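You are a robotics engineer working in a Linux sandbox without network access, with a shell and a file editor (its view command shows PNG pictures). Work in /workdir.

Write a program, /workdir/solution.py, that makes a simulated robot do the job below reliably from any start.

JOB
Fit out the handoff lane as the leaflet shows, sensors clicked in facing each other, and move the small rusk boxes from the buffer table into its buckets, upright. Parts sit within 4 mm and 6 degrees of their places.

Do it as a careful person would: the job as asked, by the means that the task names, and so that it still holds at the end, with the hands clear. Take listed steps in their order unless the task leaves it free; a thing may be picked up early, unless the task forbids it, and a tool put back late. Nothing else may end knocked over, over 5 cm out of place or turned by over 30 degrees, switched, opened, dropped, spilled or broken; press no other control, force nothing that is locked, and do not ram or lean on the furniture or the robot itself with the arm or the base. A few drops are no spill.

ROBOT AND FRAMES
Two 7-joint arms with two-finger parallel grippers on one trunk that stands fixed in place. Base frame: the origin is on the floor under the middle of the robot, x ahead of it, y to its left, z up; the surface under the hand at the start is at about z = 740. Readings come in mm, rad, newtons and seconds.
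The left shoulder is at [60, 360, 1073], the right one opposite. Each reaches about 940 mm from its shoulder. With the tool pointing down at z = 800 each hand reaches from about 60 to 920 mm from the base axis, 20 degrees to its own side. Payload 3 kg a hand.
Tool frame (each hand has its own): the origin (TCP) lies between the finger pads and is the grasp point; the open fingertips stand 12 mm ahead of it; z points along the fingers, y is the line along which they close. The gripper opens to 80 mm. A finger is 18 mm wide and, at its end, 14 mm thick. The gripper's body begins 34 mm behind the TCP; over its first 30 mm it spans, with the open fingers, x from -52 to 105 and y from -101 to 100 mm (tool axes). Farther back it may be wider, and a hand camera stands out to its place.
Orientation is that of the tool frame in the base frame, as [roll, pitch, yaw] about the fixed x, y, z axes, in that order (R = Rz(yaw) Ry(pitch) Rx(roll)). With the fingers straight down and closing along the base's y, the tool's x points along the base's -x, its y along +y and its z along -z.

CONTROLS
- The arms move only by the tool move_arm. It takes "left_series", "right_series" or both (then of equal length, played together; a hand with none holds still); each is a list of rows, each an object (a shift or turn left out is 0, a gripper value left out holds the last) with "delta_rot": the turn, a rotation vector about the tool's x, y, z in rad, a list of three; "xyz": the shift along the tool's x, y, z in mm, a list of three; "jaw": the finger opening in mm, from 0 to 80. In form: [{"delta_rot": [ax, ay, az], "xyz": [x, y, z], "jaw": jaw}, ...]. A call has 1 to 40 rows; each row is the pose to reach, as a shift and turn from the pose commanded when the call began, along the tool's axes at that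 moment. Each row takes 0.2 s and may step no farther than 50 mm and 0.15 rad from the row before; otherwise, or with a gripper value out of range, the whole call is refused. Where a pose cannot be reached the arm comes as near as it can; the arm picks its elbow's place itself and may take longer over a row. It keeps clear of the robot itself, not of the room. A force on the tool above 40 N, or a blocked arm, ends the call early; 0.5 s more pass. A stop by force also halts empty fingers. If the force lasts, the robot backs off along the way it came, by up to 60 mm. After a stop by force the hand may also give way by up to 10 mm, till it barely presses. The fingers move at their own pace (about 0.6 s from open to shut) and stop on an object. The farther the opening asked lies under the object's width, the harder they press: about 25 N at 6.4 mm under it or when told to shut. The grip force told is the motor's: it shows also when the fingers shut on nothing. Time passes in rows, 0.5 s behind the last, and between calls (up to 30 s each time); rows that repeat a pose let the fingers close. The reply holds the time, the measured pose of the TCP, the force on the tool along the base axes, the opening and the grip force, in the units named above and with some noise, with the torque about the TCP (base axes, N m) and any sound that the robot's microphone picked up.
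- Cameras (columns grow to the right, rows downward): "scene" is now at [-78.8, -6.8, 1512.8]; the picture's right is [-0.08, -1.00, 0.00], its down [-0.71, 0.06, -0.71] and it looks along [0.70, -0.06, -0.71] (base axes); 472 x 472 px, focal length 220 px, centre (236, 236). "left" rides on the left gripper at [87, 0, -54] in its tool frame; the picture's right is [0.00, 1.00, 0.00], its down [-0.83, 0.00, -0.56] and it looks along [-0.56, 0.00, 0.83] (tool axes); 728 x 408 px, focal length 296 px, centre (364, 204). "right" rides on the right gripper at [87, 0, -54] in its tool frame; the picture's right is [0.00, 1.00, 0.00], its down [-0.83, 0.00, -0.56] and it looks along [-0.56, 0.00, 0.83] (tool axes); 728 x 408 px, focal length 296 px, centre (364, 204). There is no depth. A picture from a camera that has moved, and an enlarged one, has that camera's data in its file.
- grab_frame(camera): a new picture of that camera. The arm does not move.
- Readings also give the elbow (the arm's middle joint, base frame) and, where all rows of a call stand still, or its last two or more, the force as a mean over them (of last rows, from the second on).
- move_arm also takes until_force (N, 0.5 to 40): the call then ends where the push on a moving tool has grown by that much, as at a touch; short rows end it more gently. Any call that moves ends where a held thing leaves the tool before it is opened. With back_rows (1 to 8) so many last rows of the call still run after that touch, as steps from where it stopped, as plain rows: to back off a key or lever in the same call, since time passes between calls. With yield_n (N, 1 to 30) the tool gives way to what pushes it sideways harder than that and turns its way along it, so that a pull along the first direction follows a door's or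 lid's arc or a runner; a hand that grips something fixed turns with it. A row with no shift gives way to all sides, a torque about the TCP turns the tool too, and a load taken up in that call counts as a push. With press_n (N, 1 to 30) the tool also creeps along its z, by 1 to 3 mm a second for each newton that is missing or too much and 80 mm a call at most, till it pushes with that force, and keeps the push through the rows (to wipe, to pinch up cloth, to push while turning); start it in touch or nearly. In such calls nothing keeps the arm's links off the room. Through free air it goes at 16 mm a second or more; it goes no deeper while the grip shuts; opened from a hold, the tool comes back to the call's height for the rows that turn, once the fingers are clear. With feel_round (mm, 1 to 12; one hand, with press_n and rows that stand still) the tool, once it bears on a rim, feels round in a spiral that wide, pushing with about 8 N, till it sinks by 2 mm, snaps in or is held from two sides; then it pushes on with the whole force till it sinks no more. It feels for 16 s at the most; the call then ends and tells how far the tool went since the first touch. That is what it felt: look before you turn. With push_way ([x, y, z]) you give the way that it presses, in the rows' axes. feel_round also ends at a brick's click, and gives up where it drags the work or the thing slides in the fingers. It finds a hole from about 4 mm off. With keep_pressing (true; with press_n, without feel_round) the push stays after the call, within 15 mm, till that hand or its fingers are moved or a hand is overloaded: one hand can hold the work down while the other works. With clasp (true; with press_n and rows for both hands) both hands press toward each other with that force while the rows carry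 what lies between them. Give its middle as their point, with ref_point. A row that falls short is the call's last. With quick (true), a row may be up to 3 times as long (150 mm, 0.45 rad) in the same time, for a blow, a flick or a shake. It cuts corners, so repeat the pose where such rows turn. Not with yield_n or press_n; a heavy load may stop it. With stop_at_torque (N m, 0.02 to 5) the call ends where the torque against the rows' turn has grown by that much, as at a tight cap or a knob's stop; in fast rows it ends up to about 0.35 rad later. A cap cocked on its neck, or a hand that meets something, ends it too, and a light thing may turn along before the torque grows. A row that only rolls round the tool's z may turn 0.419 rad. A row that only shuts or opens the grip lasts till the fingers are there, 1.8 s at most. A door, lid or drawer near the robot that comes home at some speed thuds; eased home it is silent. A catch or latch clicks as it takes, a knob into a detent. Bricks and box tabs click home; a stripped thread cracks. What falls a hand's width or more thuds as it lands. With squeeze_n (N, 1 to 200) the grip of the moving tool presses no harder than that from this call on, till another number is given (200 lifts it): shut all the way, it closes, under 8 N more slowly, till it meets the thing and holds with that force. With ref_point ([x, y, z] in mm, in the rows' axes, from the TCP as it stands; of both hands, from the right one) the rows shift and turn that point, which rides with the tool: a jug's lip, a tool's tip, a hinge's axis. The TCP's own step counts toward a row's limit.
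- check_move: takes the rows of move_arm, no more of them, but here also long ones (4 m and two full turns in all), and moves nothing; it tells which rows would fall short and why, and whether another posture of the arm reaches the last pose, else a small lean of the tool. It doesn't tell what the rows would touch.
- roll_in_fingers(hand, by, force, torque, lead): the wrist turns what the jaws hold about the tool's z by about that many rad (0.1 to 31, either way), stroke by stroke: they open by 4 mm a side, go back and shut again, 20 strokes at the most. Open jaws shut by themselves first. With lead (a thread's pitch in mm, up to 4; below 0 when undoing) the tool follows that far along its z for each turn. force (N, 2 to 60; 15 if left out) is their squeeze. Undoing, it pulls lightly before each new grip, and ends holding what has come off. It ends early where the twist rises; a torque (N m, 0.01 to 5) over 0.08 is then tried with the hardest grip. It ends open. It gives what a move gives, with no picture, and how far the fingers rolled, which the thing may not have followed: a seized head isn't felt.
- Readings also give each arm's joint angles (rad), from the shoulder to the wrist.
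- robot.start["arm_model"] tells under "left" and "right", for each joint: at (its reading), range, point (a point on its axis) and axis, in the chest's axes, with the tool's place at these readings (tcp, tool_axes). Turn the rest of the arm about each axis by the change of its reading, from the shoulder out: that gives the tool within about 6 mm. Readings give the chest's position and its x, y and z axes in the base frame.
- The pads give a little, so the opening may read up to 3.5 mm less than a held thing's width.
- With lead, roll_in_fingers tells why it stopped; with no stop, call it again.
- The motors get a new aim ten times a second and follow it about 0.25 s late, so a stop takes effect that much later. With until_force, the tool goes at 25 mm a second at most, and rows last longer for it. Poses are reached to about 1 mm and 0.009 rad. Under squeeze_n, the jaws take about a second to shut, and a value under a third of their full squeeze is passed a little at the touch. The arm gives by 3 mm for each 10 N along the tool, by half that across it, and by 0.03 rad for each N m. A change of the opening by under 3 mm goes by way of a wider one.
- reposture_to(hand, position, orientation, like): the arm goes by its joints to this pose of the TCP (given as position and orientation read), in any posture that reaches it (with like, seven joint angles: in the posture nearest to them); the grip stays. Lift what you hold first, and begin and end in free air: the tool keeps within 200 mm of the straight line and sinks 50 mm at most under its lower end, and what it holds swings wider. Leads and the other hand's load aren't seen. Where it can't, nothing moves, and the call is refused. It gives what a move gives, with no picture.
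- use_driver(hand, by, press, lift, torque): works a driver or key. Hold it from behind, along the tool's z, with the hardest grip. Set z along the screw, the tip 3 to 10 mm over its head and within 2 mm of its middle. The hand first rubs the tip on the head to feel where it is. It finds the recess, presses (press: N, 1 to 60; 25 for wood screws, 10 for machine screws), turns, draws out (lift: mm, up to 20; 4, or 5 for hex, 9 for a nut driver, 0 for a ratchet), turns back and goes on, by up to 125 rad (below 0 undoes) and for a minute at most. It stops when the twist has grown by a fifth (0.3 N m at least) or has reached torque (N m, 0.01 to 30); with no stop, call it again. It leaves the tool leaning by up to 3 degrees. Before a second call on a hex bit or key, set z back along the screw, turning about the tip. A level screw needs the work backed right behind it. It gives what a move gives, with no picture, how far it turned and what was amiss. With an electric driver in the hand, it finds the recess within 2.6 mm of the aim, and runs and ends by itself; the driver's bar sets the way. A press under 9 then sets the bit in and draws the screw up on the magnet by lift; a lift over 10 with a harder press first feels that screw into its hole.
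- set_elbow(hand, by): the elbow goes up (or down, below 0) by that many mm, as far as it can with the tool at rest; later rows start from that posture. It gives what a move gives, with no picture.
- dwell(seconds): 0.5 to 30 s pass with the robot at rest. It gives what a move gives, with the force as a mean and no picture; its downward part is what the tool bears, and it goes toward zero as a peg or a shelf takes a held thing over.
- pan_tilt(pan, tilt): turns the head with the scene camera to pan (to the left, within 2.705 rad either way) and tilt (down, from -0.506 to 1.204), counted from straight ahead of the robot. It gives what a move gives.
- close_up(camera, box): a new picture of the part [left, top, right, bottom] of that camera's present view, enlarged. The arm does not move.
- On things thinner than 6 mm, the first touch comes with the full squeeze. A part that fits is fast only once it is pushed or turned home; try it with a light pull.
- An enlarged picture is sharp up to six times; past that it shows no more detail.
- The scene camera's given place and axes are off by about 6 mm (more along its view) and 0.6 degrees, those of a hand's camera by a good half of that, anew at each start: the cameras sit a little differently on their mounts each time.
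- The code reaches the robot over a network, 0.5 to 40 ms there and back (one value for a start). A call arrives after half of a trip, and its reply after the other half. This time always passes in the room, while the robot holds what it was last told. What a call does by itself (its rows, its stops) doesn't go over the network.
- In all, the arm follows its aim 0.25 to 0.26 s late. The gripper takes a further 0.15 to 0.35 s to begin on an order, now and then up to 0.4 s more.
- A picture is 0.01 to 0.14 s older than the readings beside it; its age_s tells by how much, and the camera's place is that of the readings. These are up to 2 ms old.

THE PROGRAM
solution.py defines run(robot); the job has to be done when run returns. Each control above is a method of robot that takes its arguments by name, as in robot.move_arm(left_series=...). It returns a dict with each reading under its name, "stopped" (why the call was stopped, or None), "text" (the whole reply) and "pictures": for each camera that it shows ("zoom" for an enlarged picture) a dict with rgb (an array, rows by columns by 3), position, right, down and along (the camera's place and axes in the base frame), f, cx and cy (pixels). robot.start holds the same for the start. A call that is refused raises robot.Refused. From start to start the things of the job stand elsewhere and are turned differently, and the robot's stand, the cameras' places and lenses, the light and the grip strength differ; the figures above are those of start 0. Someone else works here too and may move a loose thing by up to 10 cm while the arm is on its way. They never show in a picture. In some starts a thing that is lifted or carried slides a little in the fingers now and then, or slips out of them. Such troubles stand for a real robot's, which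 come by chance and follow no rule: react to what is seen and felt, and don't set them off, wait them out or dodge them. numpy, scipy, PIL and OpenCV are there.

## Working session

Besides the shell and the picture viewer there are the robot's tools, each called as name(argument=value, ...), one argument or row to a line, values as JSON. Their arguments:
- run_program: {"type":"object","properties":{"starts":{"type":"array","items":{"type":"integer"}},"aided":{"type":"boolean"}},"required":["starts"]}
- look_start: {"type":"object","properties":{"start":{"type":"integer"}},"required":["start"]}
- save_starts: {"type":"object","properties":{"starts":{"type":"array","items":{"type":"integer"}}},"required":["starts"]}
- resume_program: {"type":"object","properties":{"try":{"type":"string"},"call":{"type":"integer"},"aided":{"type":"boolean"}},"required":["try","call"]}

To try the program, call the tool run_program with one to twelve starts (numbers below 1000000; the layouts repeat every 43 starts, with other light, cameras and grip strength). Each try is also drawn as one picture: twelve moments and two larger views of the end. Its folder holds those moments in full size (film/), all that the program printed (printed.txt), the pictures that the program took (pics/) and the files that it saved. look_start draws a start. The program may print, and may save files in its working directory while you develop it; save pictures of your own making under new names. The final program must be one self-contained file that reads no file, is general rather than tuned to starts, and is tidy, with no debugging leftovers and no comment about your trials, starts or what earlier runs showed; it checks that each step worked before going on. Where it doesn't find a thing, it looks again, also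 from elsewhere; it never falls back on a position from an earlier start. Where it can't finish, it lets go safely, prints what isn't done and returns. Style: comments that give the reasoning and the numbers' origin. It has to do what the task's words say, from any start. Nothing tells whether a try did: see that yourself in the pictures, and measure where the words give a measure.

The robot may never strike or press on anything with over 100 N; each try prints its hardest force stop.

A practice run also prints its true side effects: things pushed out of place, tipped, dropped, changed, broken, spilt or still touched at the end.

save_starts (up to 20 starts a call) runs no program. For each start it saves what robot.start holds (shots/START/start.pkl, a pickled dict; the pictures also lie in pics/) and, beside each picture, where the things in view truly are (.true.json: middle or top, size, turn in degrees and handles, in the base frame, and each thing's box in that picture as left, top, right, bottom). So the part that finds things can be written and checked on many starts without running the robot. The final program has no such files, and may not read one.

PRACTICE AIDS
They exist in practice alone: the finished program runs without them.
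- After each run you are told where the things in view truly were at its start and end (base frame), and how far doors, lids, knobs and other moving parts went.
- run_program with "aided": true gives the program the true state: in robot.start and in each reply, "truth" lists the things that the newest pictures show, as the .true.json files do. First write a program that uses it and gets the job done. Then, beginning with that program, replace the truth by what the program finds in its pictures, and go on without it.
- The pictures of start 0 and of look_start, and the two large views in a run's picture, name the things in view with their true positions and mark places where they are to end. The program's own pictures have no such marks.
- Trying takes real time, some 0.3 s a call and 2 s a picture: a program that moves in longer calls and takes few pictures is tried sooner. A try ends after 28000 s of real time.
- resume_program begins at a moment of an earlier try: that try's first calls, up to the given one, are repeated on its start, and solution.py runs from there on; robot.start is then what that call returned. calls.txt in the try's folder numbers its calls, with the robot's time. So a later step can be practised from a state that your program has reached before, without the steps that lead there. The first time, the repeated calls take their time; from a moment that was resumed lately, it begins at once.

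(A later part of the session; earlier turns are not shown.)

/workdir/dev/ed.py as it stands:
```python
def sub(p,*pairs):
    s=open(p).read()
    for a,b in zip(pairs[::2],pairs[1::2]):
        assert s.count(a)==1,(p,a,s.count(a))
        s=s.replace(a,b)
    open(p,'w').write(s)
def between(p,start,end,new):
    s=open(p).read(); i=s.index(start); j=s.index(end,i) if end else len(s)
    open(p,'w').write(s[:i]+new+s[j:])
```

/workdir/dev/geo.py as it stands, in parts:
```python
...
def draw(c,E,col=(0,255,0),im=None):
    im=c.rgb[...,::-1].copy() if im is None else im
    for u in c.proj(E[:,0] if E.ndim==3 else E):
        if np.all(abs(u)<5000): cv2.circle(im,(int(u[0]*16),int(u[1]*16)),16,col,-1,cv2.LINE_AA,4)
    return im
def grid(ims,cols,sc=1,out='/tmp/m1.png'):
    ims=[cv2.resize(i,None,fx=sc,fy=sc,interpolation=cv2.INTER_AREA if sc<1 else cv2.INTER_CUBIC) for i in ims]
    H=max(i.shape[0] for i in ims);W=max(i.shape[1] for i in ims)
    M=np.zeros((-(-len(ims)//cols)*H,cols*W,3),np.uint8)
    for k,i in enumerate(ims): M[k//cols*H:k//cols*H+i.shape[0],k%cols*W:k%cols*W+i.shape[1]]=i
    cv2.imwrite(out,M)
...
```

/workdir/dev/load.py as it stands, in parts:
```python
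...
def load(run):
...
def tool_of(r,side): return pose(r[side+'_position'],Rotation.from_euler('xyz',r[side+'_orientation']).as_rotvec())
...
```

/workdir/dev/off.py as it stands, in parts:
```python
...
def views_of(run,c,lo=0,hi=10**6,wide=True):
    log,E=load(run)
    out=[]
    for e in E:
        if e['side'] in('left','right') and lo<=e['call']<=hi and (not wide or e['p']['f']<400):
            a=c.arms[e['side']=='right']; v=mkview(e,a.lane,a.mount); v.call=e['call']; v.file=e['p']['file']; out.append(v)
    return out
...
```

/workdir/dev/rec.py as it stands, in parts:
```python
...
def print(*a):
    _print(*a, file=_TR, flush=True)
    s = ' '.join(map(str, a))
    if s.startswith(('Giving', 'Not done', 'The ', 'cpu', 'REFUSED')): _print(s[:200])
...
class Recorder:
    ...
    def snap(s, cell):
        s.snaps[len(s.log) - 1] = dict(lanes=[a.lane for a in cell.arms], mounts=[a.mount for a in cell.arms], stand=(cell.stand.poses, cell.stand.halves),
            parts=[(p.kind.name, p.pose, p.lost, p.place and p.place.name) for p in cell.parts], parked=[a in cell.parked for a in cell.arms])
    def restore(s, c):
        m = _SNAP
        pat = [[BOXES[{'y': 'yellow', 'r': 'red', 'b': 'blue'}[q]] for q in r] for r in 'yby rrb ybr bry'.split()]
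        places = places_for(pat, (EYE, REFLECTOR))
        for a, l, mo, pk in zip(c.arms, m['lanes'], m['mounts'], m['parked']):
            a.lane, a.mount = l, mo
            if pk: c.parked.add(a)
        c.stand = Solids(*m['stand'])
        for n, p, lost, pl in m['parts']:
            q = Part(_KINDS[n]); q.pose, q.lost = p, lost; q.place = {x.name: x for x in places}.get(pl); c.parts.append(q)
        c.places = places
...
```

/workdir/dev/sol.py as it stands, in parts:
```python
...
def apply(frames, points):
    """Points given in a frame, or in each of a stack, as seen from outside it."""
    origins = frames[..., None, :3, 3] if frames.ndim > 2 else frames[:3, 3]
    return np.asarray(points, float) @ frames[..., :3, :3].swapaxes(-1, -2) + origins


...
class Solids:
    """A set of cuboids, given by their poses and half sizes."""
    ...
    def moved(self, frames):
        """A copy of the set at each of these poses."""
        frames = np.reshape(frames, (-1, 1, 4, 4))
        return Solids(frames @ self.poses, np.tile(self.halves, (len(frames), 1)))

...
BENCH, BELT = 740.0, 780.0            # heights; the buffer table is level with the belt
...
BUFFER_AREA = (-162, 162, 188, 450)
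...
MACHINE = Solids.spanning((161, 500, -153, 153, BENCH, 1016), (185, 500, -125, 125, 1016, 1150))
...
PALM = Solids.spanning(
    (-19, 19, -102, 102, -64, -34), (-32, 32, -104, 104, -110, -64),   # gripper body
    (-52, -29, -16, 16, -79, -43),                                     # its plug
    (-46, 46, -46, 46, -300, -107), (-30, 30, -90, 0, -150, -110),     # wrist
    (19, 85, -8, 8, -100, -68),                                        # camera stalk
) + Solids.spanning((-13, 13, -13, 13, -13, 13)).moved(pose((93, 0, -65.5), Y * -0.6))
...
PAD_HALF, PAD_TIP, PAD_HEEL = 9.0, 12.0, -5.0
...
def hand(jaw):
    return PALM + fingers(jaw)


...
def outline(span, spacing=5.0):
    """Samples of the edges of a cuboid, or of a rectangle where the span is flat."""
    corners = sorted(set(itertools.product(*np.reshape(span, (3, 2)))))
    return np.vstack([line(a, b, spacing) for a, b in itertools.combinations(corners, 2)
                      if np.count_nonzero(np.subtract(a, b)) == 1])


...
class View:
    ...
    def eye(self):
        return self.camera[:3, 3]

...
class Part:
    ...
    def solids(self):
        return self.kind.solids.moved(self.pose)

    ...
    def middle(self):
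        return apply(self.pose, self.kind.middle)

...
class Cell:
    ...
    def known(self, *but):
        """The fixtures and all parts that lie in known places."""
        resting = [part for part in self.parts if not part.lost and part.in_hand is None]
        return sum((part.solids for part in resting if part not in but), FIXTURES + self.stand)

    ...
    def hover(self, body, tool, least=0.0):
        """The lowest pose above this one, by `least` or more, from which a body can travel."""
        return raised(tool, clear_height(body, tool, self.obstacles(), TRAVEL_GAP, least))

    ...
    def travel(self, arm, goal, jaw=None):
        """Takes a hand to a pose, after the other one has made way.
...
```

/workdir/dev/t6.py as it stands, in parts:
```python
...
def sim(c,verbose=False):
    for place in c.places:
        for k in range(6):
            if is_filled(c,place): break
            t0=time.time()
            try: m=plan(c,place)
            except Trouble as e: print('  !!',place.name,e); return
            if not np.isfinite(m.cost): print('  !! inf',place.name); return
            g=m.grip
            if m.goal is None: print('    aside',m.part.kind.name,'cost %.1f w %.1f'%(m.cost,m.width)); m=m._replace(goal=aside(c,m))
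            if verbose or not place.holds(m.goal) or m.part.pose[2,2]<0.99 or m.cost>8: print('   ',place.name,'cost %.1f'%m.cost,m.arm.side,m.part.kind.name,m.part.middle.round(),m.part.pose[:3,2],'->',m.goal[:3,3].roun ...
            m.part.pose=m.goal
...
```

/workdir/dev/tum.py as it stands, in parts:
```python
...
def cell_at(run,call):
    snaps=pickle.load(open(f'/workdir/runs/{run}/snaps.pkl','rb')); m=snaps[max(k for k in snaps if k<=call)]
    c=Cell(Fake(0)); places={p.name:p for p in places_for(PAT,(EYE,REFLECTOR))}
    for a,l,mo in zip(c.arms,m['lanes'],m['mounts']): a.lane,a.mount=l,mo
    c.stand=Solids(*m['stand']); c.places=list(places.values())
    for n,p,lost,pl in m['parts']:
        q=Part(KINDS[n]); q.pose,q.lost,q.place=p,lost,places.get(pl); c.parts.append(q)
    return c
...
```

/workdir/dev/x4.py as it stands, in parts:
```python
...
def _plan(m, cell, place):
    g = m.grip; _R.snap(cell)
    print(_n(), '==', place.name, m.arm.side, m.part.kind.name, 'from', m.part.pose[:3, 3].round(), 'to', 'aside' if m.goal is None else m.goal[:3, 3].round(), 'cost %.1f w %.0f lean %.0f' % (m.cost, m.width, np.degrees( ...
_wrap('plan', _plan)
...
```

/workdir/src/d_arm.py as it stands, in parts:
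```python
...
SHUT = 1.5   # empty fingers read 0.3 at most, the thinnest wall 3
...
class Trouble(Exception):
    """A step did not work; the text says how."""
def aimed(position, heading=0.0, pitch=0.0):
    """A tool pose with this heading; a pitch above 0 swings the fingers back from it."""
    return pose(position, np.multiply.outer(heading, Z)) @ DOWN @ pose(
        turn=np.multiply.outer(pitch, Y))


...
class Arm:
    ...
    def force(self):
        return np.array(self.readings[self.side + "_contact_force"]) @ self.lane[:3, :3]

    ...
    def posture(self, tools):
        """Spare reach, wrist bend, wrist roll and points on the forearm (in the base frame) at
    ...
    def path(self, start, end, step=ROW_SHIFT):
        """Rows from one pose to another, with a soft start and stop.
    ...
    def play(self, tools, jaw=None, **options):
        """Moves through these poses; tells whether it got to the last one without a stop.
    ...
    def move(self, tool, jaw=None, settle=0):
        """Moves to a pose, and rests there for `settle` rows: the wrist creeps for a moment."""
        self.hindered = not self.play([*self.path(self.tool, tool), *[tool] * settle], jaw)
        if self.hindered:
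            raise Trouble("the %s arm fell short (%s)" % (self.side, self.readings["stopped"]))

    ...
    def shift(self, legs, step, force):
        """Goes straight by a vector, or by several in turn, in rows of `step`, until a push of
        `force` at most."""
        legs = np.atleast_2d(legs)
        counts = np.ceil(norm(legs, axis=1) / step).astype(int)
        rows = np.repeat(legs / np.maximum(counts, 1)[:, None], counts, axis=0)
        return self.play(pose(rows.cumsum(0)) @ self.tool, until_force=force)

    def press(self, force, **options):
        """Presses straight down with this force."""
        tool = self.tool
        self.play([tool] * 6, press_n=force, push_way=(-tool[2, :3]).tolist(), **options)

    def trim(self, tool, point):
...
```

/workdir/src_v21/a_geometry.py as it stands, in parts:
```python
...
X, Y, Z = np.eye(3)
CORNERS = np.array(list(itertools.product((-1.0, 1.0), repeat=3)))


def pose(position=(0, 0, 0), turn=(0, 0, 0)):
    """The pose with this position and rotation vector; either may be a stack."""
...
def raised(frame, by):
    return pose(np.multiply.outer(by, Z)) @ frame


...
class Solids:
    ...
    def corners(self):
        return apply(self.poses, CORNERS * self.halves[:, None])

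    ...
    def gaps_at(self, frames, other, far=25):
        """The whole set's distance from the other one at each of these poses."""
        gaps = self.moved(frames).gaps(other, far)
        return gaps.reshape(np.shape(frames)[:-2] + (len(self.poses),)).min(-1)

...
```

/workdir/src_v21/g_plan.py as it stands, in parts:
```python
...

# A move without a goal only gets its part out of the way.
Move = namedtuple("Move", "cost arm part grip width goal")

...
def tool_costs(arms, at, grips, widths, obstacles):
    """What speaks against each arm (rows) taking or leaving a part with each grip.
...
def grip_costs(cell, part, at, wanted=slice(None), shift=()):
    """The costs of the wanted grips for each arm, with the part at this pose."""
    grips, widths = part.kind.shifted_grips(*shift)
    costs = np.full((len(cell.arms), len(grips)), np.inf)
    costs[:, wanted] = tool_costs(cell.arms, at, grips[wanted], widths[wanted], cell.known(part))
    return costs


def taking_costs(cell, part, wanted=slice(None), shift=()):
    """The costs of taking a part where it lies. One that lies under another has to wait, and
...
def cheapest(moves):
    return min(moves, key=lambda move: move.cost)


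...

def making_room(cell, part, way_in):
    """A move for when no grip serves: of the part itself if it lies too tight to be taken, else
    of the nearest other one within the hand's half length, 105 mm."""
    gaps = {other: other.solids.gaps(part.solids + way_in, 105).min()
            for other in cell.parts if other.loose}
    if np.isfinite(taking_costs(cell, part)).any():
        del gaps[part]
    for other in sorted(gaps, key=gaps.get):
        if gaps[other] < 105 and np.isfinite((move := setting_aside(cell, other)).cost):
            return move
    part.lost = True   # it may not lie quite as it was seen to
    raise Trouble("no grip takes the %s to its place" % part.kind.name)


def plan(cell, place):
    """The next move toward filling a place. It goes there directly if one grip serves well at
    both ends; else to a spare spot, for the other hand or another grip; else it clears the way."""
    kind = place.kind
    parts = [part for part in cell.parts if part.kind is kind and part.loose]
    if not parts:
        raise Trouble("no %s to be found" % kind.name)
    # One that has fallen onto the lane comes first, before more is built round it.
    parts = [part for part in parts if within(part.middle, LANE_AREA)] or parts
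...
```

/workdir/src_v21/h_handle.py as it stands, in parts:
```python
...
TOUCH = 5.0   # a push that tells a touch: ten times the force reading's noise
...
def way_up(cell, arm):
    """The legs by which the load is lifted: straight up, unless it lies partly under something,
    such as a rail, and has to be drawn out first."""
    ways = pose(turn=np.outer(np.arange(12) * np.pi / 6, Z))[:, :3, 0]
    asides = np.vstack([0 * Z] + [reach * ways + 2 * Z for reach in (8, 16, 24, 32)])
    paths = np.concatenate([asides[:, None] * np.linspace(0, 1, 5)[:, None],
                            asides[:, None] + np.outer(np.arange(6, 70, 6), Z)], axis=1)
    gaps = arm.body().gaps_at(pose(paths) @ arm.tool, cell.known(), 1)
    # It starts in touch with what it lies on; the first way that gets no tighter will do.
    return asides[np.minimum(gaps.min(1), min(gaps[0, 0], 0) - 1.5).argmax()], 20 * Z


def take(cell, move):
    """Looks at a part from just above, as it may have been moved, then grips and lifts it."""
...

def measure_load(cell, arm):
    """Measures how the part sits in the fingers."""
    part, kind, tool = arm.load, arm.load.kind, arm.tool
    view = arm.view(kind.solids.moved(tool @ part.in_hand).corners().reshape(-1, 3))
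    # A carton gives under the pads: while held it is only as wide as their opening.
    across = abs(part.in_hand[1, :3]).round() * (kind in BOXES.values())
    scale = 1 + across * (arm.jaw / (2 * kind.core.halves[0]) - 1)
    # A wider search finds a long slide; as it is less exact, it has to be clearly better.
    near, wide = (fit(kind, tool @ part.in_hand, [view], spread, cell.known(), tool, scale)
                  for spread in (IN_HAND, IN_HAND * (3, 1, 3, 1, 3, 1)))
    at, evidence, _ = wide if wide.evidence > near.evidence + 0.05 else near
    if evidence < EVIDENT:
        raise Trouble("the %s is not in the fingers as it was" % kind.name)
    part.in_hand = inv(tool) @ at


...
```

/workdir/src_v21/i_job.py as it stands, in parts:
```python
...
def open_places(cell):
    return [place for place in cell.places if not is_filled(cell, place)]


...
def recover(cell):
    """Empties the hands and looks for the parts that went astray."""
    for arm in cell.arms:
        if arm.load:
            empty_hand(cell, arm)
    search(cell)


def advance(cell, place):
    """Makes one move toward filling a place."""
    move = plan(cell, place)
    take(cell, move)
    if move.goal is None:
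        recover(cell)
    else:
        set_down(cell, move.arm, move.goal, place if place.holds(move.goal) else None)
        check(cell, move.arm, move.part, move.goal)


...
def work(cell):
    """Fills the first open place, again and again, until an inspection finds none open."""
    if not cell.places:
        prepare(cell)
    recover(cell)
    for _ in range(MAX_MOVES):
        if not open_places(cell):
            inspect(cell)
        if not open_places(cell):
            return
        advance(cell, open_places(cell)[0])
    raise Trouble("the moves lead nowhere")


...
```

View /tmp/m1.png

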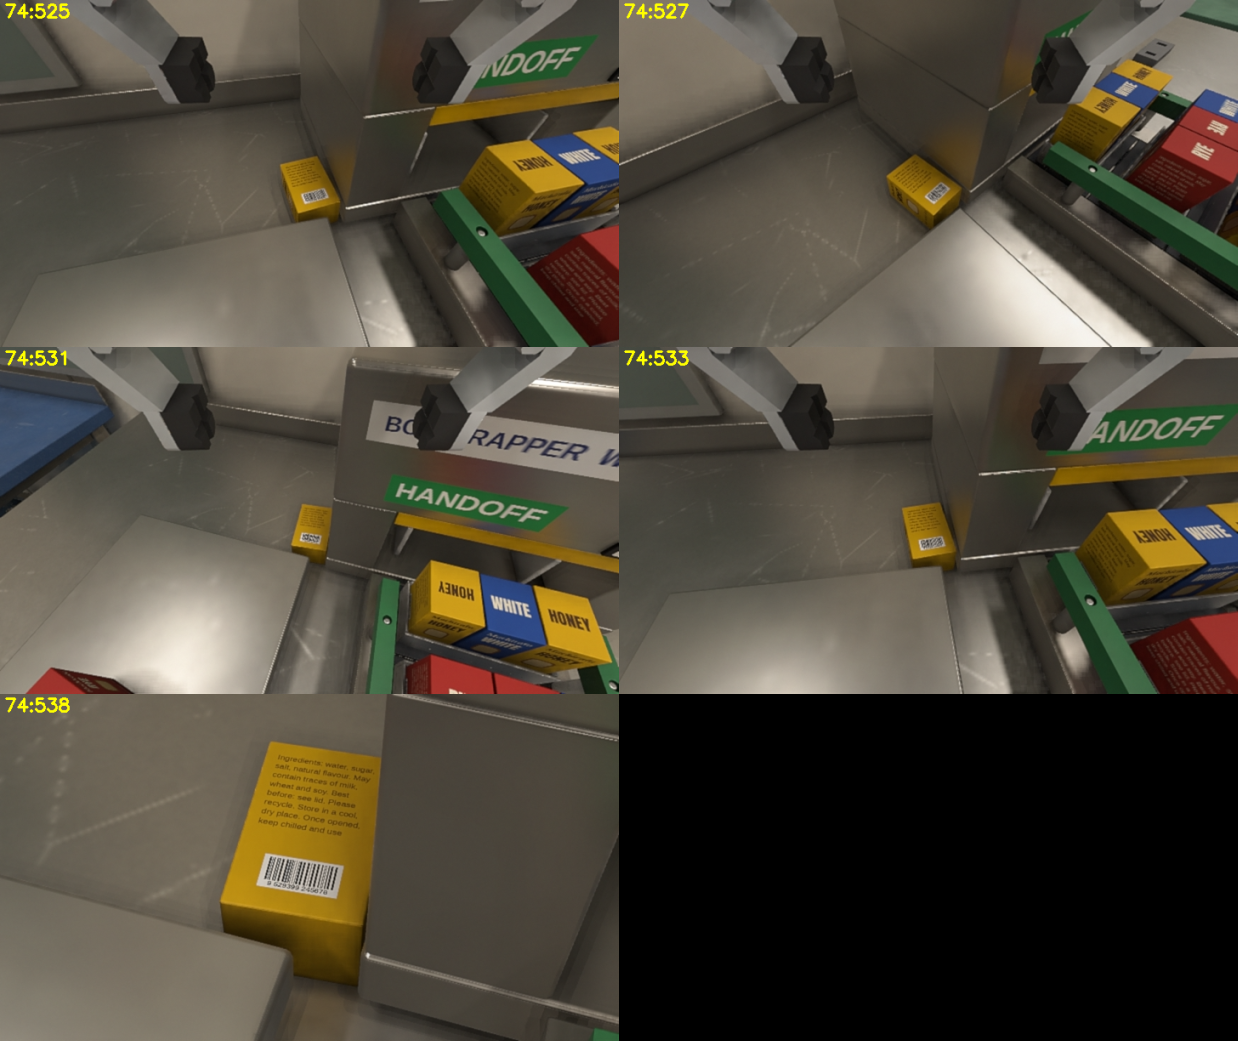

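```bash
cd /workdir && cat dev/build.py && python - <<'E'
import sys; sys.path.insert(0,'dev')
from ed import *
sub('src/g_plan.py','''# A move without a goal only gets its part out of the way.
''','''# A move without a goal only gets its part out of the way; one without a width drags it.
''')
between('src/g_plan.py','def making_room(','def plan(','''def dragging(cell, part):
    """A move for a part that fixed things hem in: shut fingers press on its top and drag it to
    where a grip fits. The hand may lean, to keep off the machine."""
    kind, others, moves = part.kind, cell.known(part), [Move(np.inf, *[None] * 5)]
    fixed = cell.known(*(other for other in cell.parts if other.loose))
    if np.isfinite(tool_costs(cell.arms, part.pose, kind.grips, kind.widths, fixed)).any():
        return moves[0]
    top = pose((*part.middle[:2], part.solids.corners()[..., 2].max()))
    headings, pitches = np.reshape(np.meshgrid(np.arange(24) * np.pi / 12, np.arange(-3, 4) / 5),
                                   (2, -1))
    presses = aimed(0 * Z, headings, pitches) @ pose(-PAD_TIP * Z)
    for slide in np.multiply.outer((8, 16, 30, 60, 100), COMPASS).reshape(-1, 3):
        steps = pose(np.outer(np.linspace(0, 1, 8), slide))
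        gaps = kind.solids.gaps_at(raised(steps @ part.pose, 2), others, 1)
        if gaps.min() > min(gaps[0], 0) - 1:
            goal = steps[-1] @ part.pose
            costs = sum(tool_costs(cell.arms, at, presses, 0 * pitches, others)
                        for at in (top, steps[-1] @ top))
            costs += (kind.costs + grip_costs(cell, part, goal)).min() + norm(slide) / 50
            arm, press = np.unravel_index(costs.argmin(), costs.shape)
            grip = inv(part.pose) @ top @ presses[press]
            moves.append(Move(costs.min(), cell.arms[arm], part, grip, None, goal))
    return cheapest(moves)


def making_room(cell, part, way_in):
    """A move for when no grip serves: of the part itself if it lies too tight to be taken, else
    of the nearest other one within the hand's half length, 105 mm."""
    gaps = {other: other.solids.gaps(part.solids + way_in, 105).min()
            for other in cell.parts if other.loose}
    if np.isfinite(taking_costs(cell, part)).any():
        del gaps[part]
    for other, means in itertools.product(sorted(gaps, key=gaps.get), (setting_aside, dragging)):
        if gaps[other] < 105 and np.isfinite((move := means(cell, other)).cost):
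            return move
    part.lost = True   # it may not lie quite as it was seen to
    raise Trouble("no grip takes the %s to its place" % part.kind.name)


''')
sub('src/a_geometry.py','''CORNERS = np.array(list(itertools.product((-1.0, 1.0), repeat=3)))
''','''CORNERS = np.array(list(itertools.product((-1.0, 1.0), repeat=3)))
COMPASS = np.array([(np.cos(turn), np.sin(turn), 0) for turn in np.arange(12) * np.pi / 6])
''')
sub('src/h_handle.py','''    ways = pose(turn=np.outer(np.arange(12) * np.pi / 6, Z))[:, :3, 0]
    asides = np.vstack([0 * Z] + [reach * ways + 2 * Z for reach in (8, 16, 24, 32)])
''','''    asides = np.vstack([0 * Z] + [reach * COMPASS + 2 * Z for reach in (8, 16, 24, 32)])
''','''def measure_load(''','''def drag(cell, move):
    """Feels for a part's top with shut fingers and drags it. It then has to be looked for."""
    arm, part = move.arm, move.part
    tool = part.pose @ move.grip
    cell.travel(arm, cell.hover(hand(SHUT), tool, 10), SHUT)
    part.lost = True
    if not arm.shift(((tool - arm.tool)[2, 3] - 15) * Z, 3, TOUCH):
        arm.press(1.5 * TOUCH, (move.goal - part.pose)[:3, 3])
    arm.shift(20 * Z, 3, 4 * TOUCH)


def measure_load(''')
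sub('src/d_arm.py','''    def press(self, force, **options):
        """Presses straight down with this force."""
        tool = self.tool
        self.play([tool] * 6, press_n=force, push_way=(-tool[2, :3]).tolist(), **options)
''','''    def press(self, force, slide=0 * X, **options):
        """Presses straight down with this force, and then slides by a vector, in rows of 4."""
        tool, count = self.tool, int(np.ceil(norm(slide) / 4))
        rows = pose(np.outer(np.r_[np.zeros(5), np.linspace(0, 1, count + 1)], slide)) @ tool
        self.play(rows, press_n=force, push_way=(-tool[2, :3]).tolist(), **options)
''')
sub('src/i_job.py','''    move = plan(cell, place)
    take(cell, move)
    if move.goal is None:
        recover(cell)
''','''    move = plan(cell, place)
    (take if move.width else drag)(cell, move)
    if move.goal is None or move.width is None:
        recover(cell)
''','''        advance(cell, open_places(cell)[0])
    raise Trouble("the moves lead nowhere")
''','''        advance(cell, open_places(cell)[0])
''')
sub('dev/x4.py',"'cost %.1f w %.0f lean %.0f' % (m.cost, m.width,","'cost %.1f w %.0f lean %.0f' % (m.cost, m.width or 0,")
sub('dev/t6.py',"            if m.goal is None:","            if m.width is None: print('    drag',m.part.kind.name,'cost %.1f'%m.cost,(m.goal-m.part.pose)[:3,3],m.arm.side,(m.part.pose@g)[:3,2],(m.part.pose@g)[:3,1],'%.0fs'%(time.time()-t0))\n            if m.goal is None:")
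E
python dev/build.py; cd dev; timeout 500 python t10.py 031_start474 024_start180 021_start88 2>&1 | tail -30
```

```text
"""build.py [--resume run call] [tail files...] : src/*.py (+ dev tails) -> solution.py"""
import sys,glob,pickle,base64,zlib
txt=''.join(open(f).read() for f in sorted(glob.glob('/workdir/src/*.py')))
open('/workdir/dev/sol.py','w').write(txt)
args=sys.argv[1:]; snap=None
if args[:1]==['--resume']:
    run,call=args[1],int(args[2]); args=args[3:]
    snaps=pickle.load(open(f'/workdir/runs/{run}/snaps.pkl','rb'))
    k=max(c for c in snaps if c<=call); print('snapshot of call',k)
    snap=dict(snaps[k]); snap['start']=pickle.load(open(f'/workdir/runs/{run}/log.pkl','rb'))[0][2]; snap['call']=call
if args: txt+='\n\n_SNAP=%r\n'%(base64.b64encode(zlib.compress(pickle.dumps(snap))).decode() if snap else None)
for t in args: txt+='\n\n'+open(t).read()
open('/workdir/solution.py','w').write(txt)
031_start474
    drag yellow box cost 5.2 [  0. 100.   0.] left [ 0.19 -0.34 -0.92] [ 0.87  0.5  -0.  ] 9s
    right box of row 4 cost 5.2 left yellow box [211. 189. 759.] [1.   0.09 0.01] -> [174. 285. 759.] [1.   0.09 0.01] w None [ 4. 32. 36.] [23. 23.] 9.3s
    right box of row 4 cost 11.7 left yellow box [211. 289. 759.] [1.   0.09 0.01] -> [-252.   70.  760.] [-1.  0.  0.] w 48.0 [ 0.  6. 38.] [15. 15.] 6.3s
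    right box of row 4 cost 7.2 right yellow box [-290.   70.  760.] [-1.  0.  0.] -> [-290.   70.  740.] [0. 0. 1.] w 48.0 [ 0.  6. 56.] [45. 45.] 1.1s
024_start180
    drag eye cost 6.7 [ -8.   -13.86   0.  ] right [ 0. -0. -1.] [-0.  1. -0.] 10s
    eye cost 6.7 right eye [-36.   6. 801.] [-0.05 -1.    0.  ] -> [-43.  27. 801.] [-0.05 -1.    0.  ] w None [24.  0. 35.] [0. 0.] 10.4s
    eye cost 18.3 left eye [-44.  -8. 801.] [-0.05 -1.    0.  ] -> [-345.  -85.  750.] [-0.71  0.71  0.  ] w 57.0 [11.  0. 28.] [8. 8.] 3.4s
    eye cost 7.3 right eye [-370.  -60.  750.] [-0.71  0.71  0.  ] -> [-117.  122.  807.] [0. 0. 1.] w 30.0 [10.  0. 43.] [45. 45.] 0.7s
    reflector cost 20.0 right reflector [ 104. -393.  749.] [-1.    0.07  0.02] -> [-397.  -87.  748.] [0.71 0.71 0.  ] w 36.0 [-10.   0.  32.] [14. 15.] 3.0s
    reflector cost 9.0 right reflector [-370.  -60.  748.] [0.71 0.71 0.  ] -> [-117. -122.  807.] [0. 0. 1.] w 36.0 [-10.   0.  53.] [37. 52.] 0.6s
021_start88
    drag eye cost 8.1 [ 15.   -25.98   0.  ] left [ 0. -0. -1.] [-0.  1. -0.] 11s
    eye cost 8.1 left eye [-47.  16. 801.] [ 0.06 -1.    0.  ] -> [-34.  25. 801.] [ 0.06 -1.    0.  ] w None [24. -0. 35.] [0. 0.] 11.0s
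    eye cost 18.4 left eye [-32. -10. 801.] [ 0.06 -1.    0.  ] -> [-345.  -85.  750.] [-0.71  0.71  0.  ] w 57.0 [11.  0. 28.] [0. 0.] 4.3s
    eye cost 7.2 right eye [-370.  -60.  750.] [-0.71  0.71  0.  ] -> [-117.  122.  807.] [0. 0. 1.] w 30.0 [10.  0. 43.] [45. 45.] 0.8s
    right box of row 4 cost 8.7 right yellow box [-290.   70.  763.] [ 1. -0. -0.] -> [-290.   70.  740.] [0. 0. 1.] w 40.0 [10.  0. 56.] [38. 52.] 1.3s
```

```bash
cd /workdir && python - <<'E'
import sys; sys.path.insert(0,'dev')
from ed import *
sub('dev/rec.py',"mounts=[a.mount for a in cell.arms],","mounts=[a.mount for a in cell.arms], gains=[a.gains for a in cell.arms],","        c.stand = Solids(*m['stand'])","        for a, g in zip(c.arms, m.get('gains', ())): a.gains = g\n        c.stand = Solids(*m['stand'])")
E
python dev/build.py --resume 031_start474 538 dev/rec.py dev/x4.py
```

```text
snapshot of call 538
```

resume_program(
  try="031_start474",
  call=538,
)

```text
start 474: the program ran to its end; ended at 1067 s after 46 calls; force stops 6, the hardest at 40 N; side effects: none; picture: runs/032_start474/film.png
truly, at the start (base frame, mm): lane bucket middle [570.0, -132.0, 756.0], turned -84.0 degrees; lane bucket middle [426.0, 1.0, 756.0], turned -82.0 degrees; lane bucket middle [726.0, -188.0, 756.0], turned -90.0 degrees; lane bucket middle [827.0, -151.0, 756.0], turned -81.0 degrees; guide rail middle [536.0, -252.0, 750.0], turned -96.0 degrees; guide rail middle [594.0, -403.0, 750.0], turned -91.0 degrees; small rusk box middle [797.0, 397.0, 817.0], turned -87.0 degrees; small rusk box middle [543.0, 492.0, 817.0], turned -76.0 degrees; small rusk box middle [616.0, 474.0, 817.0], turned -84.0 degrees; small rusk box middle [639.0, 347.0, 817.0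], turned -85.0 degrees; small rusk box middle [787.0, 495.0, 817.0], turned -87.0 degrees; small rusk box middle [706.0, 327.0, 817.0], turned -87.0 degrees; small rusk box middle [618.0, 409.0, 817.0], turned -99.0 degrees; small rusk box middle [719.0, 428.0, 817.0], turned 177.0 degrees; small rusk box middle [531.0, 421.0, 817.0], turned -82.0 degrees; small rusk box middle [698.0, 491.0, 817.0], turned -82.0 degrees
truly, at the end (base frame, mm): lane bucket middle [782.0, 100.0, 796.0], turned -90.0 degrees; lane bucket middle [548.0, 100.0, 796.0], turned -90.0 degrees; lane bucket middle [626.0, 100.0, 796.0], turned -90.0 degrees; lane bucket middle [704.0, 100.0, 796.0], turned -90.0 degrees; guide rail middle [665.0, 187.0, 824.0], turned 90.0 degrees; guide rail middle [665.0, 13.0, 824.0], turned -90.0 degrees; small rusk box middle [626.0, 100.0, 828.0], turned -90.0 degrees; small rusk box middle [625.0, 59.0, 828.0], turned -90.0 degrees; small rusk box middle [627.0, 142.0, 828.0], turned 90.0 degrees; small rusk box middle [783.0, 142.0, 828.0], turned 90.0 degrees; small rusk box middle [782.0, 101.0, 828.0], turned -90.0 degrees; small rusk box middle [705.0, 142.0, 828.0], turned -90.0 degrees; small rusk box middle [618.0, 409.0, 817.0], turned -99.0 degrees; small rusk box middle [705.0, 100.0, 828.0], turned 90.0 degrees; small rusk box middle [531.0, 421.0, 817.0], turned -82.0 degrees; small rusk box middle [783.0, 59.0, 828.0], turned -90.0 degrees
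Not done: right box of row 4, left box of row 4, middle box of row 4
cpu 73 wall 138
```

```bash
cd /workdir && cut -c1-330 runs/032_start474/trace.txt | head -50
```

```text
[538] prepared; lane [ 664.86   99.80] lost ['yellow box']
[538] ?? search 211 189 ['yellow box']
     [554] fit      red box ev 0.79 [-0.65  0.25 -0.04] [ 0.36 -0.07  5.29]
     [554] fit      red box ev 0.79 [-0.89  0.91 -0.13] [ 0.05  0.13  0.67]
     [559] examined yellow box  [ 211.00  189.00  760.00] [ 1.00  0.09 -0.00]
    [559] ?? yellow box at [ 211.00  189.00  760.00] up [ 1.00  0.09 -0.00]
[559] == right box of row 4 left yellow box from [ 174.00  185.00  760.00] to [ 174.00  285.00  760.00] cost 5.2 w 0 lean 23 [ -4.00 -31.00  35.00]
     [563] {} err [ 1.60 -0.06 85.59] F [ 0.60  2.80  1.90] jaw 6.1 ['stops so far: 1, the hardest at 40 N', 'stopped in row 6 (left hand): the force on the tool passed its limit at 40 N (the readings are from after the stop); the commanded pose is now the measured one'] 
Setback: the left arm fell short (stopped in row 6 (left hand): the force on the tool passed its limit at 40 N (the readings are from after the stop); the commanded pose is now the measured one)
[563] == right box of row 4 left yellow box from [ 174.00  185.00  760.00] to [ 174.00  285.00  760.00] cost 5.2 w 0 lean 23 [ -4.00 -31.00  35.00]
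     [564] {} err [-0.60 -1.80  0.80] F [ 0.00  0.00 -0.80] jaw 0.3 ['stops so far: 1, the hardest at 40 N'] 
     [565] ELBOW unwind left [ 0.02 -0.50 -0.33  2.56 -0.19  1.07 -0.18] -> [-0.41 -0.47  0.08  2.56  0.03  1.05 -0.36] moved [ 0.10 -0.10  0.40] 
     [566] {} err [-0.30  1.04  0.90] F [-0.10  0.10 -0.70] jaw 0.3 ['stops so far: 1, the hardest at 40 N'] 
     [567] {} err [  0.30   1.24  85.29] F [-1.70  1.10  2.80] jaw 0.3 ['stops so far: 2, the hardest at 40 N', 'stopped in row 6 (left hand): the force on the tool passed its limit at 40 N (the readings are from after the stop); the commanded pose is now the measured one'] 
Setback: the left arm fell short (stopped in row 6 (left hand): the force on the tool passed its limit at 40 N (the readings are from after the stop); the commanded pose is now the measured one)
[567] == right box of row 4 left yellow box from [ 174.00  185.00  760.00] to [ 174.00  285.00  760.00] cost 5.2 w 0 lean 23 [ -4.00 -31.00  35.00]
     [568] {} err [ 0.30  0.00 -0.40] F [-0.30 -0.00  0.80] jaw 0.3 ['stops so far: 2, the hardest at 40 N'] 
     [569] ELBOW unwind left [-0.35 -0.46  0.01  2.56  0.00  1.04 -0.34] -> [-0.41 -0.47  0.06  2.57  0.03  1.04 -0.36] moved [-0.80  0.30  0.20] 
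     [570] {} err [ 0.40 -0.36  0.80] F [ 0.80  0.00  0.20] jaw 0.3 ['stops so far: 2, the hardest at 40 N'] 
     [571] {} err [  0.49   1.44  85.29] F [-1.60  1.90  1.40] jaw 0.3 ['stops so far: 3, the hardest at 40 N', 'stopped in row 6 (left hand): the force on the tool passed its limit at 40 N (the readings are from after the stop); the commanded pose is now the measured one'] 
Setback: the left arm fell short (stopped in row 6 (left hand): the force on the tool passed its limit at 40 N (the readings are from after the stop); the commanded pose is now the measured one)
[571] == right box of row 4 left yellow box from [ 174.00  185.00  760.00] to [ 174.00  285.00  760.00] cost 5.2 w 0 lean 23 [ -4.00 -31.00  35.00]
     [572] {} err [ 0.80  0.10  1.30] F [-0.20 -0.20 -0.10] jaw 0.3 ['stops so far: 3, the hardest at 40 N'] 
     [573] ELBOW unwind left [-0.34 -0.46  0.00  2.56 -0.00  1.05 -0.34] -> [-0.37 -0.46  0.03  2.56  0.01  1.05 -0.35] moved [-0.20 -0.10 -0.20] 
     [574] {} err [-0.80 -0.86  1.20] F [-0.60  0.40  0.20] jaw 0.3 ['stops so far: 3, the hardest at 40 N'] 
     [575] {} err [-0.80 -1.06 86.29] F [-0.40  3.20  2.20] jaw 0.3 ['stops so far: 4, the hardest at 40 N', 'stopped in row 6 (left hand): the force on the tool passed its limit at 40 N (the readings are from after the stop); the commanded pose is now the measured one'] 
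Setback: the left arm fell short (stopped in row 6 (left hand): the force on the tool passed its limit at 40 N (the readings are from after the stop); the commanded pose is now the measured one)
[575] == right box of row 4 left yellow box from [ 174.00  185.00  760.00] to [ 174.00  285.00  760.00] cost 5.2 w 0 lean 23 [ -4.00 -31.00  35.00]
     [576] {} err [ 0.00 -2.40  3.30] F [-1.20 -0.30  0.00] jaw 0.3 ['stops so far: 4, the hardest at 40 N'] 
     [577] ELBOW unwind left [-0.30 -0.47 -0.02  2.56 -0.02  1.06 -0.32] -> [-0.33 -0.47  0.00  2.56 -0.00  1.05 -0.33] moved [ 0.10 -0.10  0.10] 
     [578] {} err [ 0.09  1.54 -0.90] F [ 0.20 -0.70  0.00] jaw 0.3 ['stops so far: 4, the hardest at 40 N'] 
     [579] {} err [-0.50  0.24 85.89] F [-0.80  2.30  2.30] jaw 0.3 ['stops so far: 5, the hardest at 40 N', 'stopped in row 6 (left hand): the force on the tool passed its limit at 40 N (the readings are from after the stop); the commanded pose is now the measured one'] 
Setback: the left arm fell short (stopped in row 6 (left hand): the force on the tool passed its limit at 40 N (the readings are from after the stop); the commanded pose is now the measured one)
[579] == right box of row 4 left yellow box from [ 174.00  185.00  760.00] to [ 174.00  285.00  760.00] cost 5.2 w 0 lean 23 [ -4.00 -31.00  35.00]
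     [580] {} err [-0.10  0.40  0.30] F [-0.40  0.40  0.40] jaw 0.3 ['stops so far: 5, the hardest at 40 N'] 
     [581] ELBOW unwind left [-0.29 -0.47 -0.05  2.56 -0.03  1.05 -0.31] -> [-0.41 -0.47  0.07  2.56  0.03  1.05 -0.36] moved [ 0.30 -0.20  0.10] 
     [582] {} err [-0.70  0.44  0.00] F [ 1.30 -0.70 -0.10] jaw 0.3 ['stops so far: 5, the hardest at 40 N'] 
     [583] {} err [-0.50 -0.66 86.29] F [-0.50  0.80  2.60] jaw 0.3 ['stops so far: 6, the hardest at 40 N', 'stopped in row 6 (left hand): the force on the tool passed its limit at 40 N (the readings are from after the stop); the commanded pose is now the measured one'] 
Setback: the left arm fell short (stopped in row 6 (left hand): the force on the tool passed its limit at 40 N (the readings are from after the stop); the commanded pose is now the measured one)
     [584] {} err [ 0.40 -0.30  2.00] F [-0.20 -0.00 -0.60] jaw 0.3 ['stops so far: 6, the hardest at 40 N'] 
Not done: right box of row 4, left box of row 4, middle box of row 4
cpu 73 wall 138
```

```bash
cd /workdir/dev && cat > t12.py <<'E'
from t6 import *
log=pickle.load(open('/workdir/runs/032_start474/log.pkl','rb')); c=cell_at('032_start474',10**6); a=c.left
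for i in (561,562,563,566,567):
    n,kw,o=log[i]; 
    if 'left_position' not in o: print(i,n); continue
    t=inv(a.lane)@tool_of(o,'left'); print(i,n,t[:3,3],t[:3,0],t[:3,2],'F',o['left_contact_force'],'M',o['left_moment'],'q',o['left_joint angles'],'elbow',apply(inv(a.lane),o['left_elbow']))
    if n=='move_arm': print('   rows',[np.round(r['xyz']).tolist() for r in kw['left_series']][-8:])
t=inv(a.lane)@tool_of(log[567][2],'left')
for dz in (0,-20,-40,-60,-85,-150):
    tt=raised(t,dz); print(dz,PALM.moved(tt).gaps(MACHINE,60).round(), 'links',apply(inv(a.lane),a.posture(tt)[3]).round().tolist())
print(PALM.moved(t).poses[:,:3,3])
E
python t12.py; ls ../runs/032_start474/film; cd ..; sed -n 1,12p runs/032_start474/calls.txt | head -3
```

```text
561 move_arm [  93.77  152.21 1066.12] [-0.96 -0.29 -0.06] [ 0.06  0.01 -1.  ] F [0.2, 0.0, 0.6] M [-0.02, 0.03, 0.01] q [0.497, 0.513, -0.442, 1.424, 0.208, 1.197, 0.333] elbow [-396.96  185.05 1311.42]
   rows [[-1.0, -0.0, -11.0], [-2.0, -0.0, -37.0], [-4.0, -0.0, -64.0], [-4.0, -0.0, -75.0]]
562 move_arm [ 207.73  192.84 1065.32] [-0.46  0.8  -0.38] [ 0.19 -0.33 -0.92] F [0.2, -1.0, 0.4] M [0.01, -0.01, -0.01] q [0.052, 0.876, -0.086, 0.831, 0.424, 1.255, -1.136] elbow [-310.14  250.05 1213.42]
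   rows [[-65.0, 3.0, 4.0], [-75.0, 3.0, 4.0], [-84.0, 4.0, 5.0], [-93.0, 4.0, 6.0], [-103.0, 5.0, 6.0], [-112.0, 5.0, 7.0], [-119.0, 5.0, 7.0], [-121.0, 6.0, 7.0]]
563 move_arm [210.13 192.74 948.72] [-0.46  0.79 -0.4 ] [ 0.2  -0.35 -0.92] F [0.6, 2.8, 1.9] M [-0.13, 0.0, -0.01] q [0.045, 0.932, -0.045, 1.025, 0.459, 1.016, -1.236] elbow [-302.13  246.86 1194.52]
   rows [[15.0, 0.0, 37.0], [31.0, 0.0, 75.0], [46.0, 0.0, 112.0], [61.0, 0.0, 150.0], [72.0, 1.0, 176.0], [77.0, 1.0, 187.0], [77.0, 1.0, 187.0], [77.0, 1.0, 187.0]]
566 move_arm [ 208.23  193.84 1065.12] [-0.46  0.8  -0.39] [ 0.2  -0.33 -0.92] F [-0.1, 0.1, -0.7] M [-0.01, 0.0, 0.02] q [-0.126, 0.876, 0.274, 0.862, 0.133, 1.204, -1.056] elbow [-311.77  275.05 1212.22]
   rows [[-202.0, -89.0, -2.0], [-242.0, -107.0, -3.0], [-282.0, -125.0, -3.0], [-323.0, -143.0, -4.0], [-363.0, -161.0, -4.0], [-403.0, -179.0, -5.0], [-432.0, -191.0, -5.0], [-444.0, -196.0, -5.0]]
567 move_arm [208.83 194.04 948.42] [-0.46  0.8  -0.39] [ 0.2  -0.34 -0.92] F [-1.7, 1.1, 2.8] M [-0.15, -0.08, -0.03] q [-0.145, 0.935, 0.279, 1.059, 0.148, 0.96, -1.124] elbow [-304.77  281.36 1197.22]
   rows [[16.0, -0.0, 37.0], [31.0, -1.0, 75.0], [47.0, -1.0, 112.0], [62.0, -1.0, 149.0], [73.0, -1.0, 175.0], [78.0, -1.0, 186.0], [78.0, -1.0, 186.0], [78.0, -1.0, 186.0]]
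0 [ 8.  7.  6. 48. 52. 60. 60.] links [[82.0, 246.0, 1127.0], [-10.0, 248.0, 1165.0], [-102.0, 250.0, 1204.0]]
-20 [ 8.  7.  6. 33. 34. 60. 60.] links [[82.0, 245.0, 1107.0], [-9.0, 247.0, 1149.0], [-100.0, 249.0, 1190.0]]
-40 [ 8.  7.  6. 17. 27. 60. 60.] links [[82.0, 244.0, 1088.0], [-7.0, 246.0, 1132.0], [-97.0, 248.0, 1176.0]]
-60 [ 8.  7.  6. 17. 27. 60. 60.] links [[83.0, 243.0, 1068.0], [-6.0, 245.0, 1115.0], [-94.0, 247.0, 1162.0]]
-85 [ 8.  7.  6. 17. 27. 60. 60.] links [[83.0, 242.0, 1044.0], [-4.0, 244.0, 1093.0], [-91.0, 246.0, 1143.0]]
-150 [ 8.  7.  6. 17. 27. 60. 60.] links [[83.0, 239.0, 980.0], [-0.0, 242.0, 1035.0], [-83.0, 244.0, 1090.0]]
[[ 199.03  210.57  993.49]
 [ 191.42  223.39 1028.44]
 [ 215.08  182.26 1020.41]
 [ 168.12  262.7  1135.61]
 [ 143.79  215.5  1067.73]
 [ 168.33  263.93 1005.29]
 [ 153.34  290.45  972.19]]
00_0s.png
01_36s.png
02_74s.png
03_122s.png
04_175s.png
05_249s.png
06_352s.png
07_493s.png
08_681s.png
09_799s.png
10_942s.png
11_1067s.png
1 1.9 s move_arm
2 4.9 s move_arm
3 5.9 s pan_tilt
```

View /workdir/runs/032_start474/film.png

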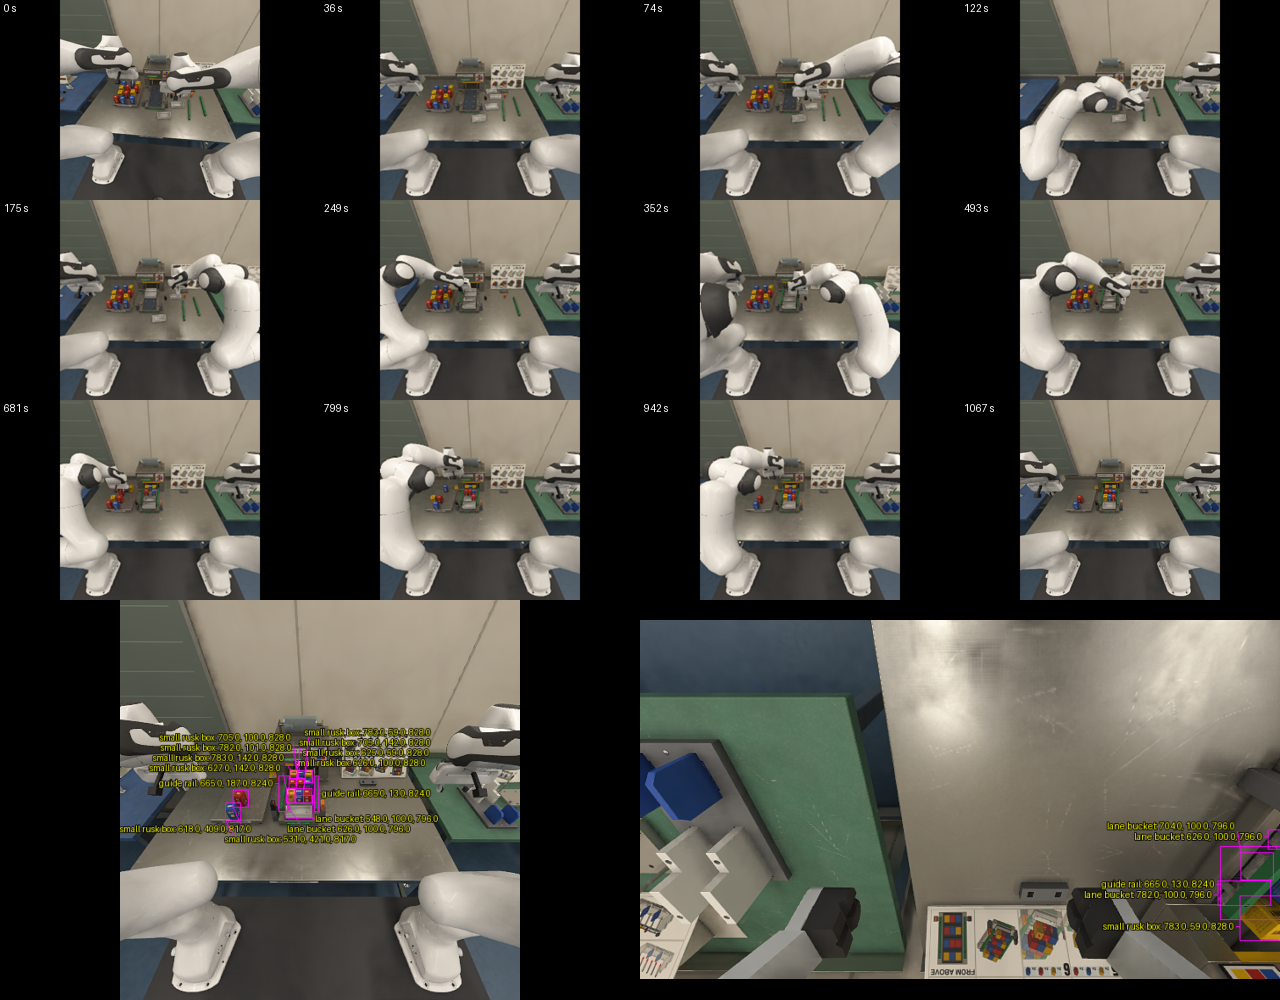

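```bash
cd /workdir/dev && grep -n "def views_of" -A8 off.py; cat > t13.py <<'E'
from t6 import *
run='031_start474'; c=cell_at(run,10**6)
V=views_of(run,c,525,533)
ed=np.vstack([outline((161,500,-153,153,BENCH,1016),12),outline((185,500,-125,125,1016,1150),12),outline((*BUFFER_AREA,BENCH,BELT),12)])[:,0]
ims=[draw(v,ed[apply(inv(v.camera),ed)[:,2]>20],k=2,r=2) for v in V]
print(len(V),[v.eye.round() for v in V]); grid([ims[0],ims[3]],1,0.9)
E
python t13.py
```

```text
31:def views_of(run,c,lo=0,hi=10**6,wide=True):
32-    log,E=load(run)
33-    out=[]
34-    for e in E:
35-        if e['side'] in('left','right') and lo<=e['call']<=hi and (not wide or e['p']['f']<400):
36-            a=c.arms[e['side']=='right']; v=mkview(e,a.lane,a.mount); v.call=e['call']; v.file=e['p']['file']; out.append(v)
37-    return out
38-def show(kind,at,V,n=6,k=4,half=50,others=NOTHING):
39-    ims=[]
5 [array([ 27., 231., 996.]), array([  81.,  297., 1014.]), array([ 120.,  340., 1006.]), array([   7.,  136., 1067.]), array([  32.,  212., 1005.])]
```

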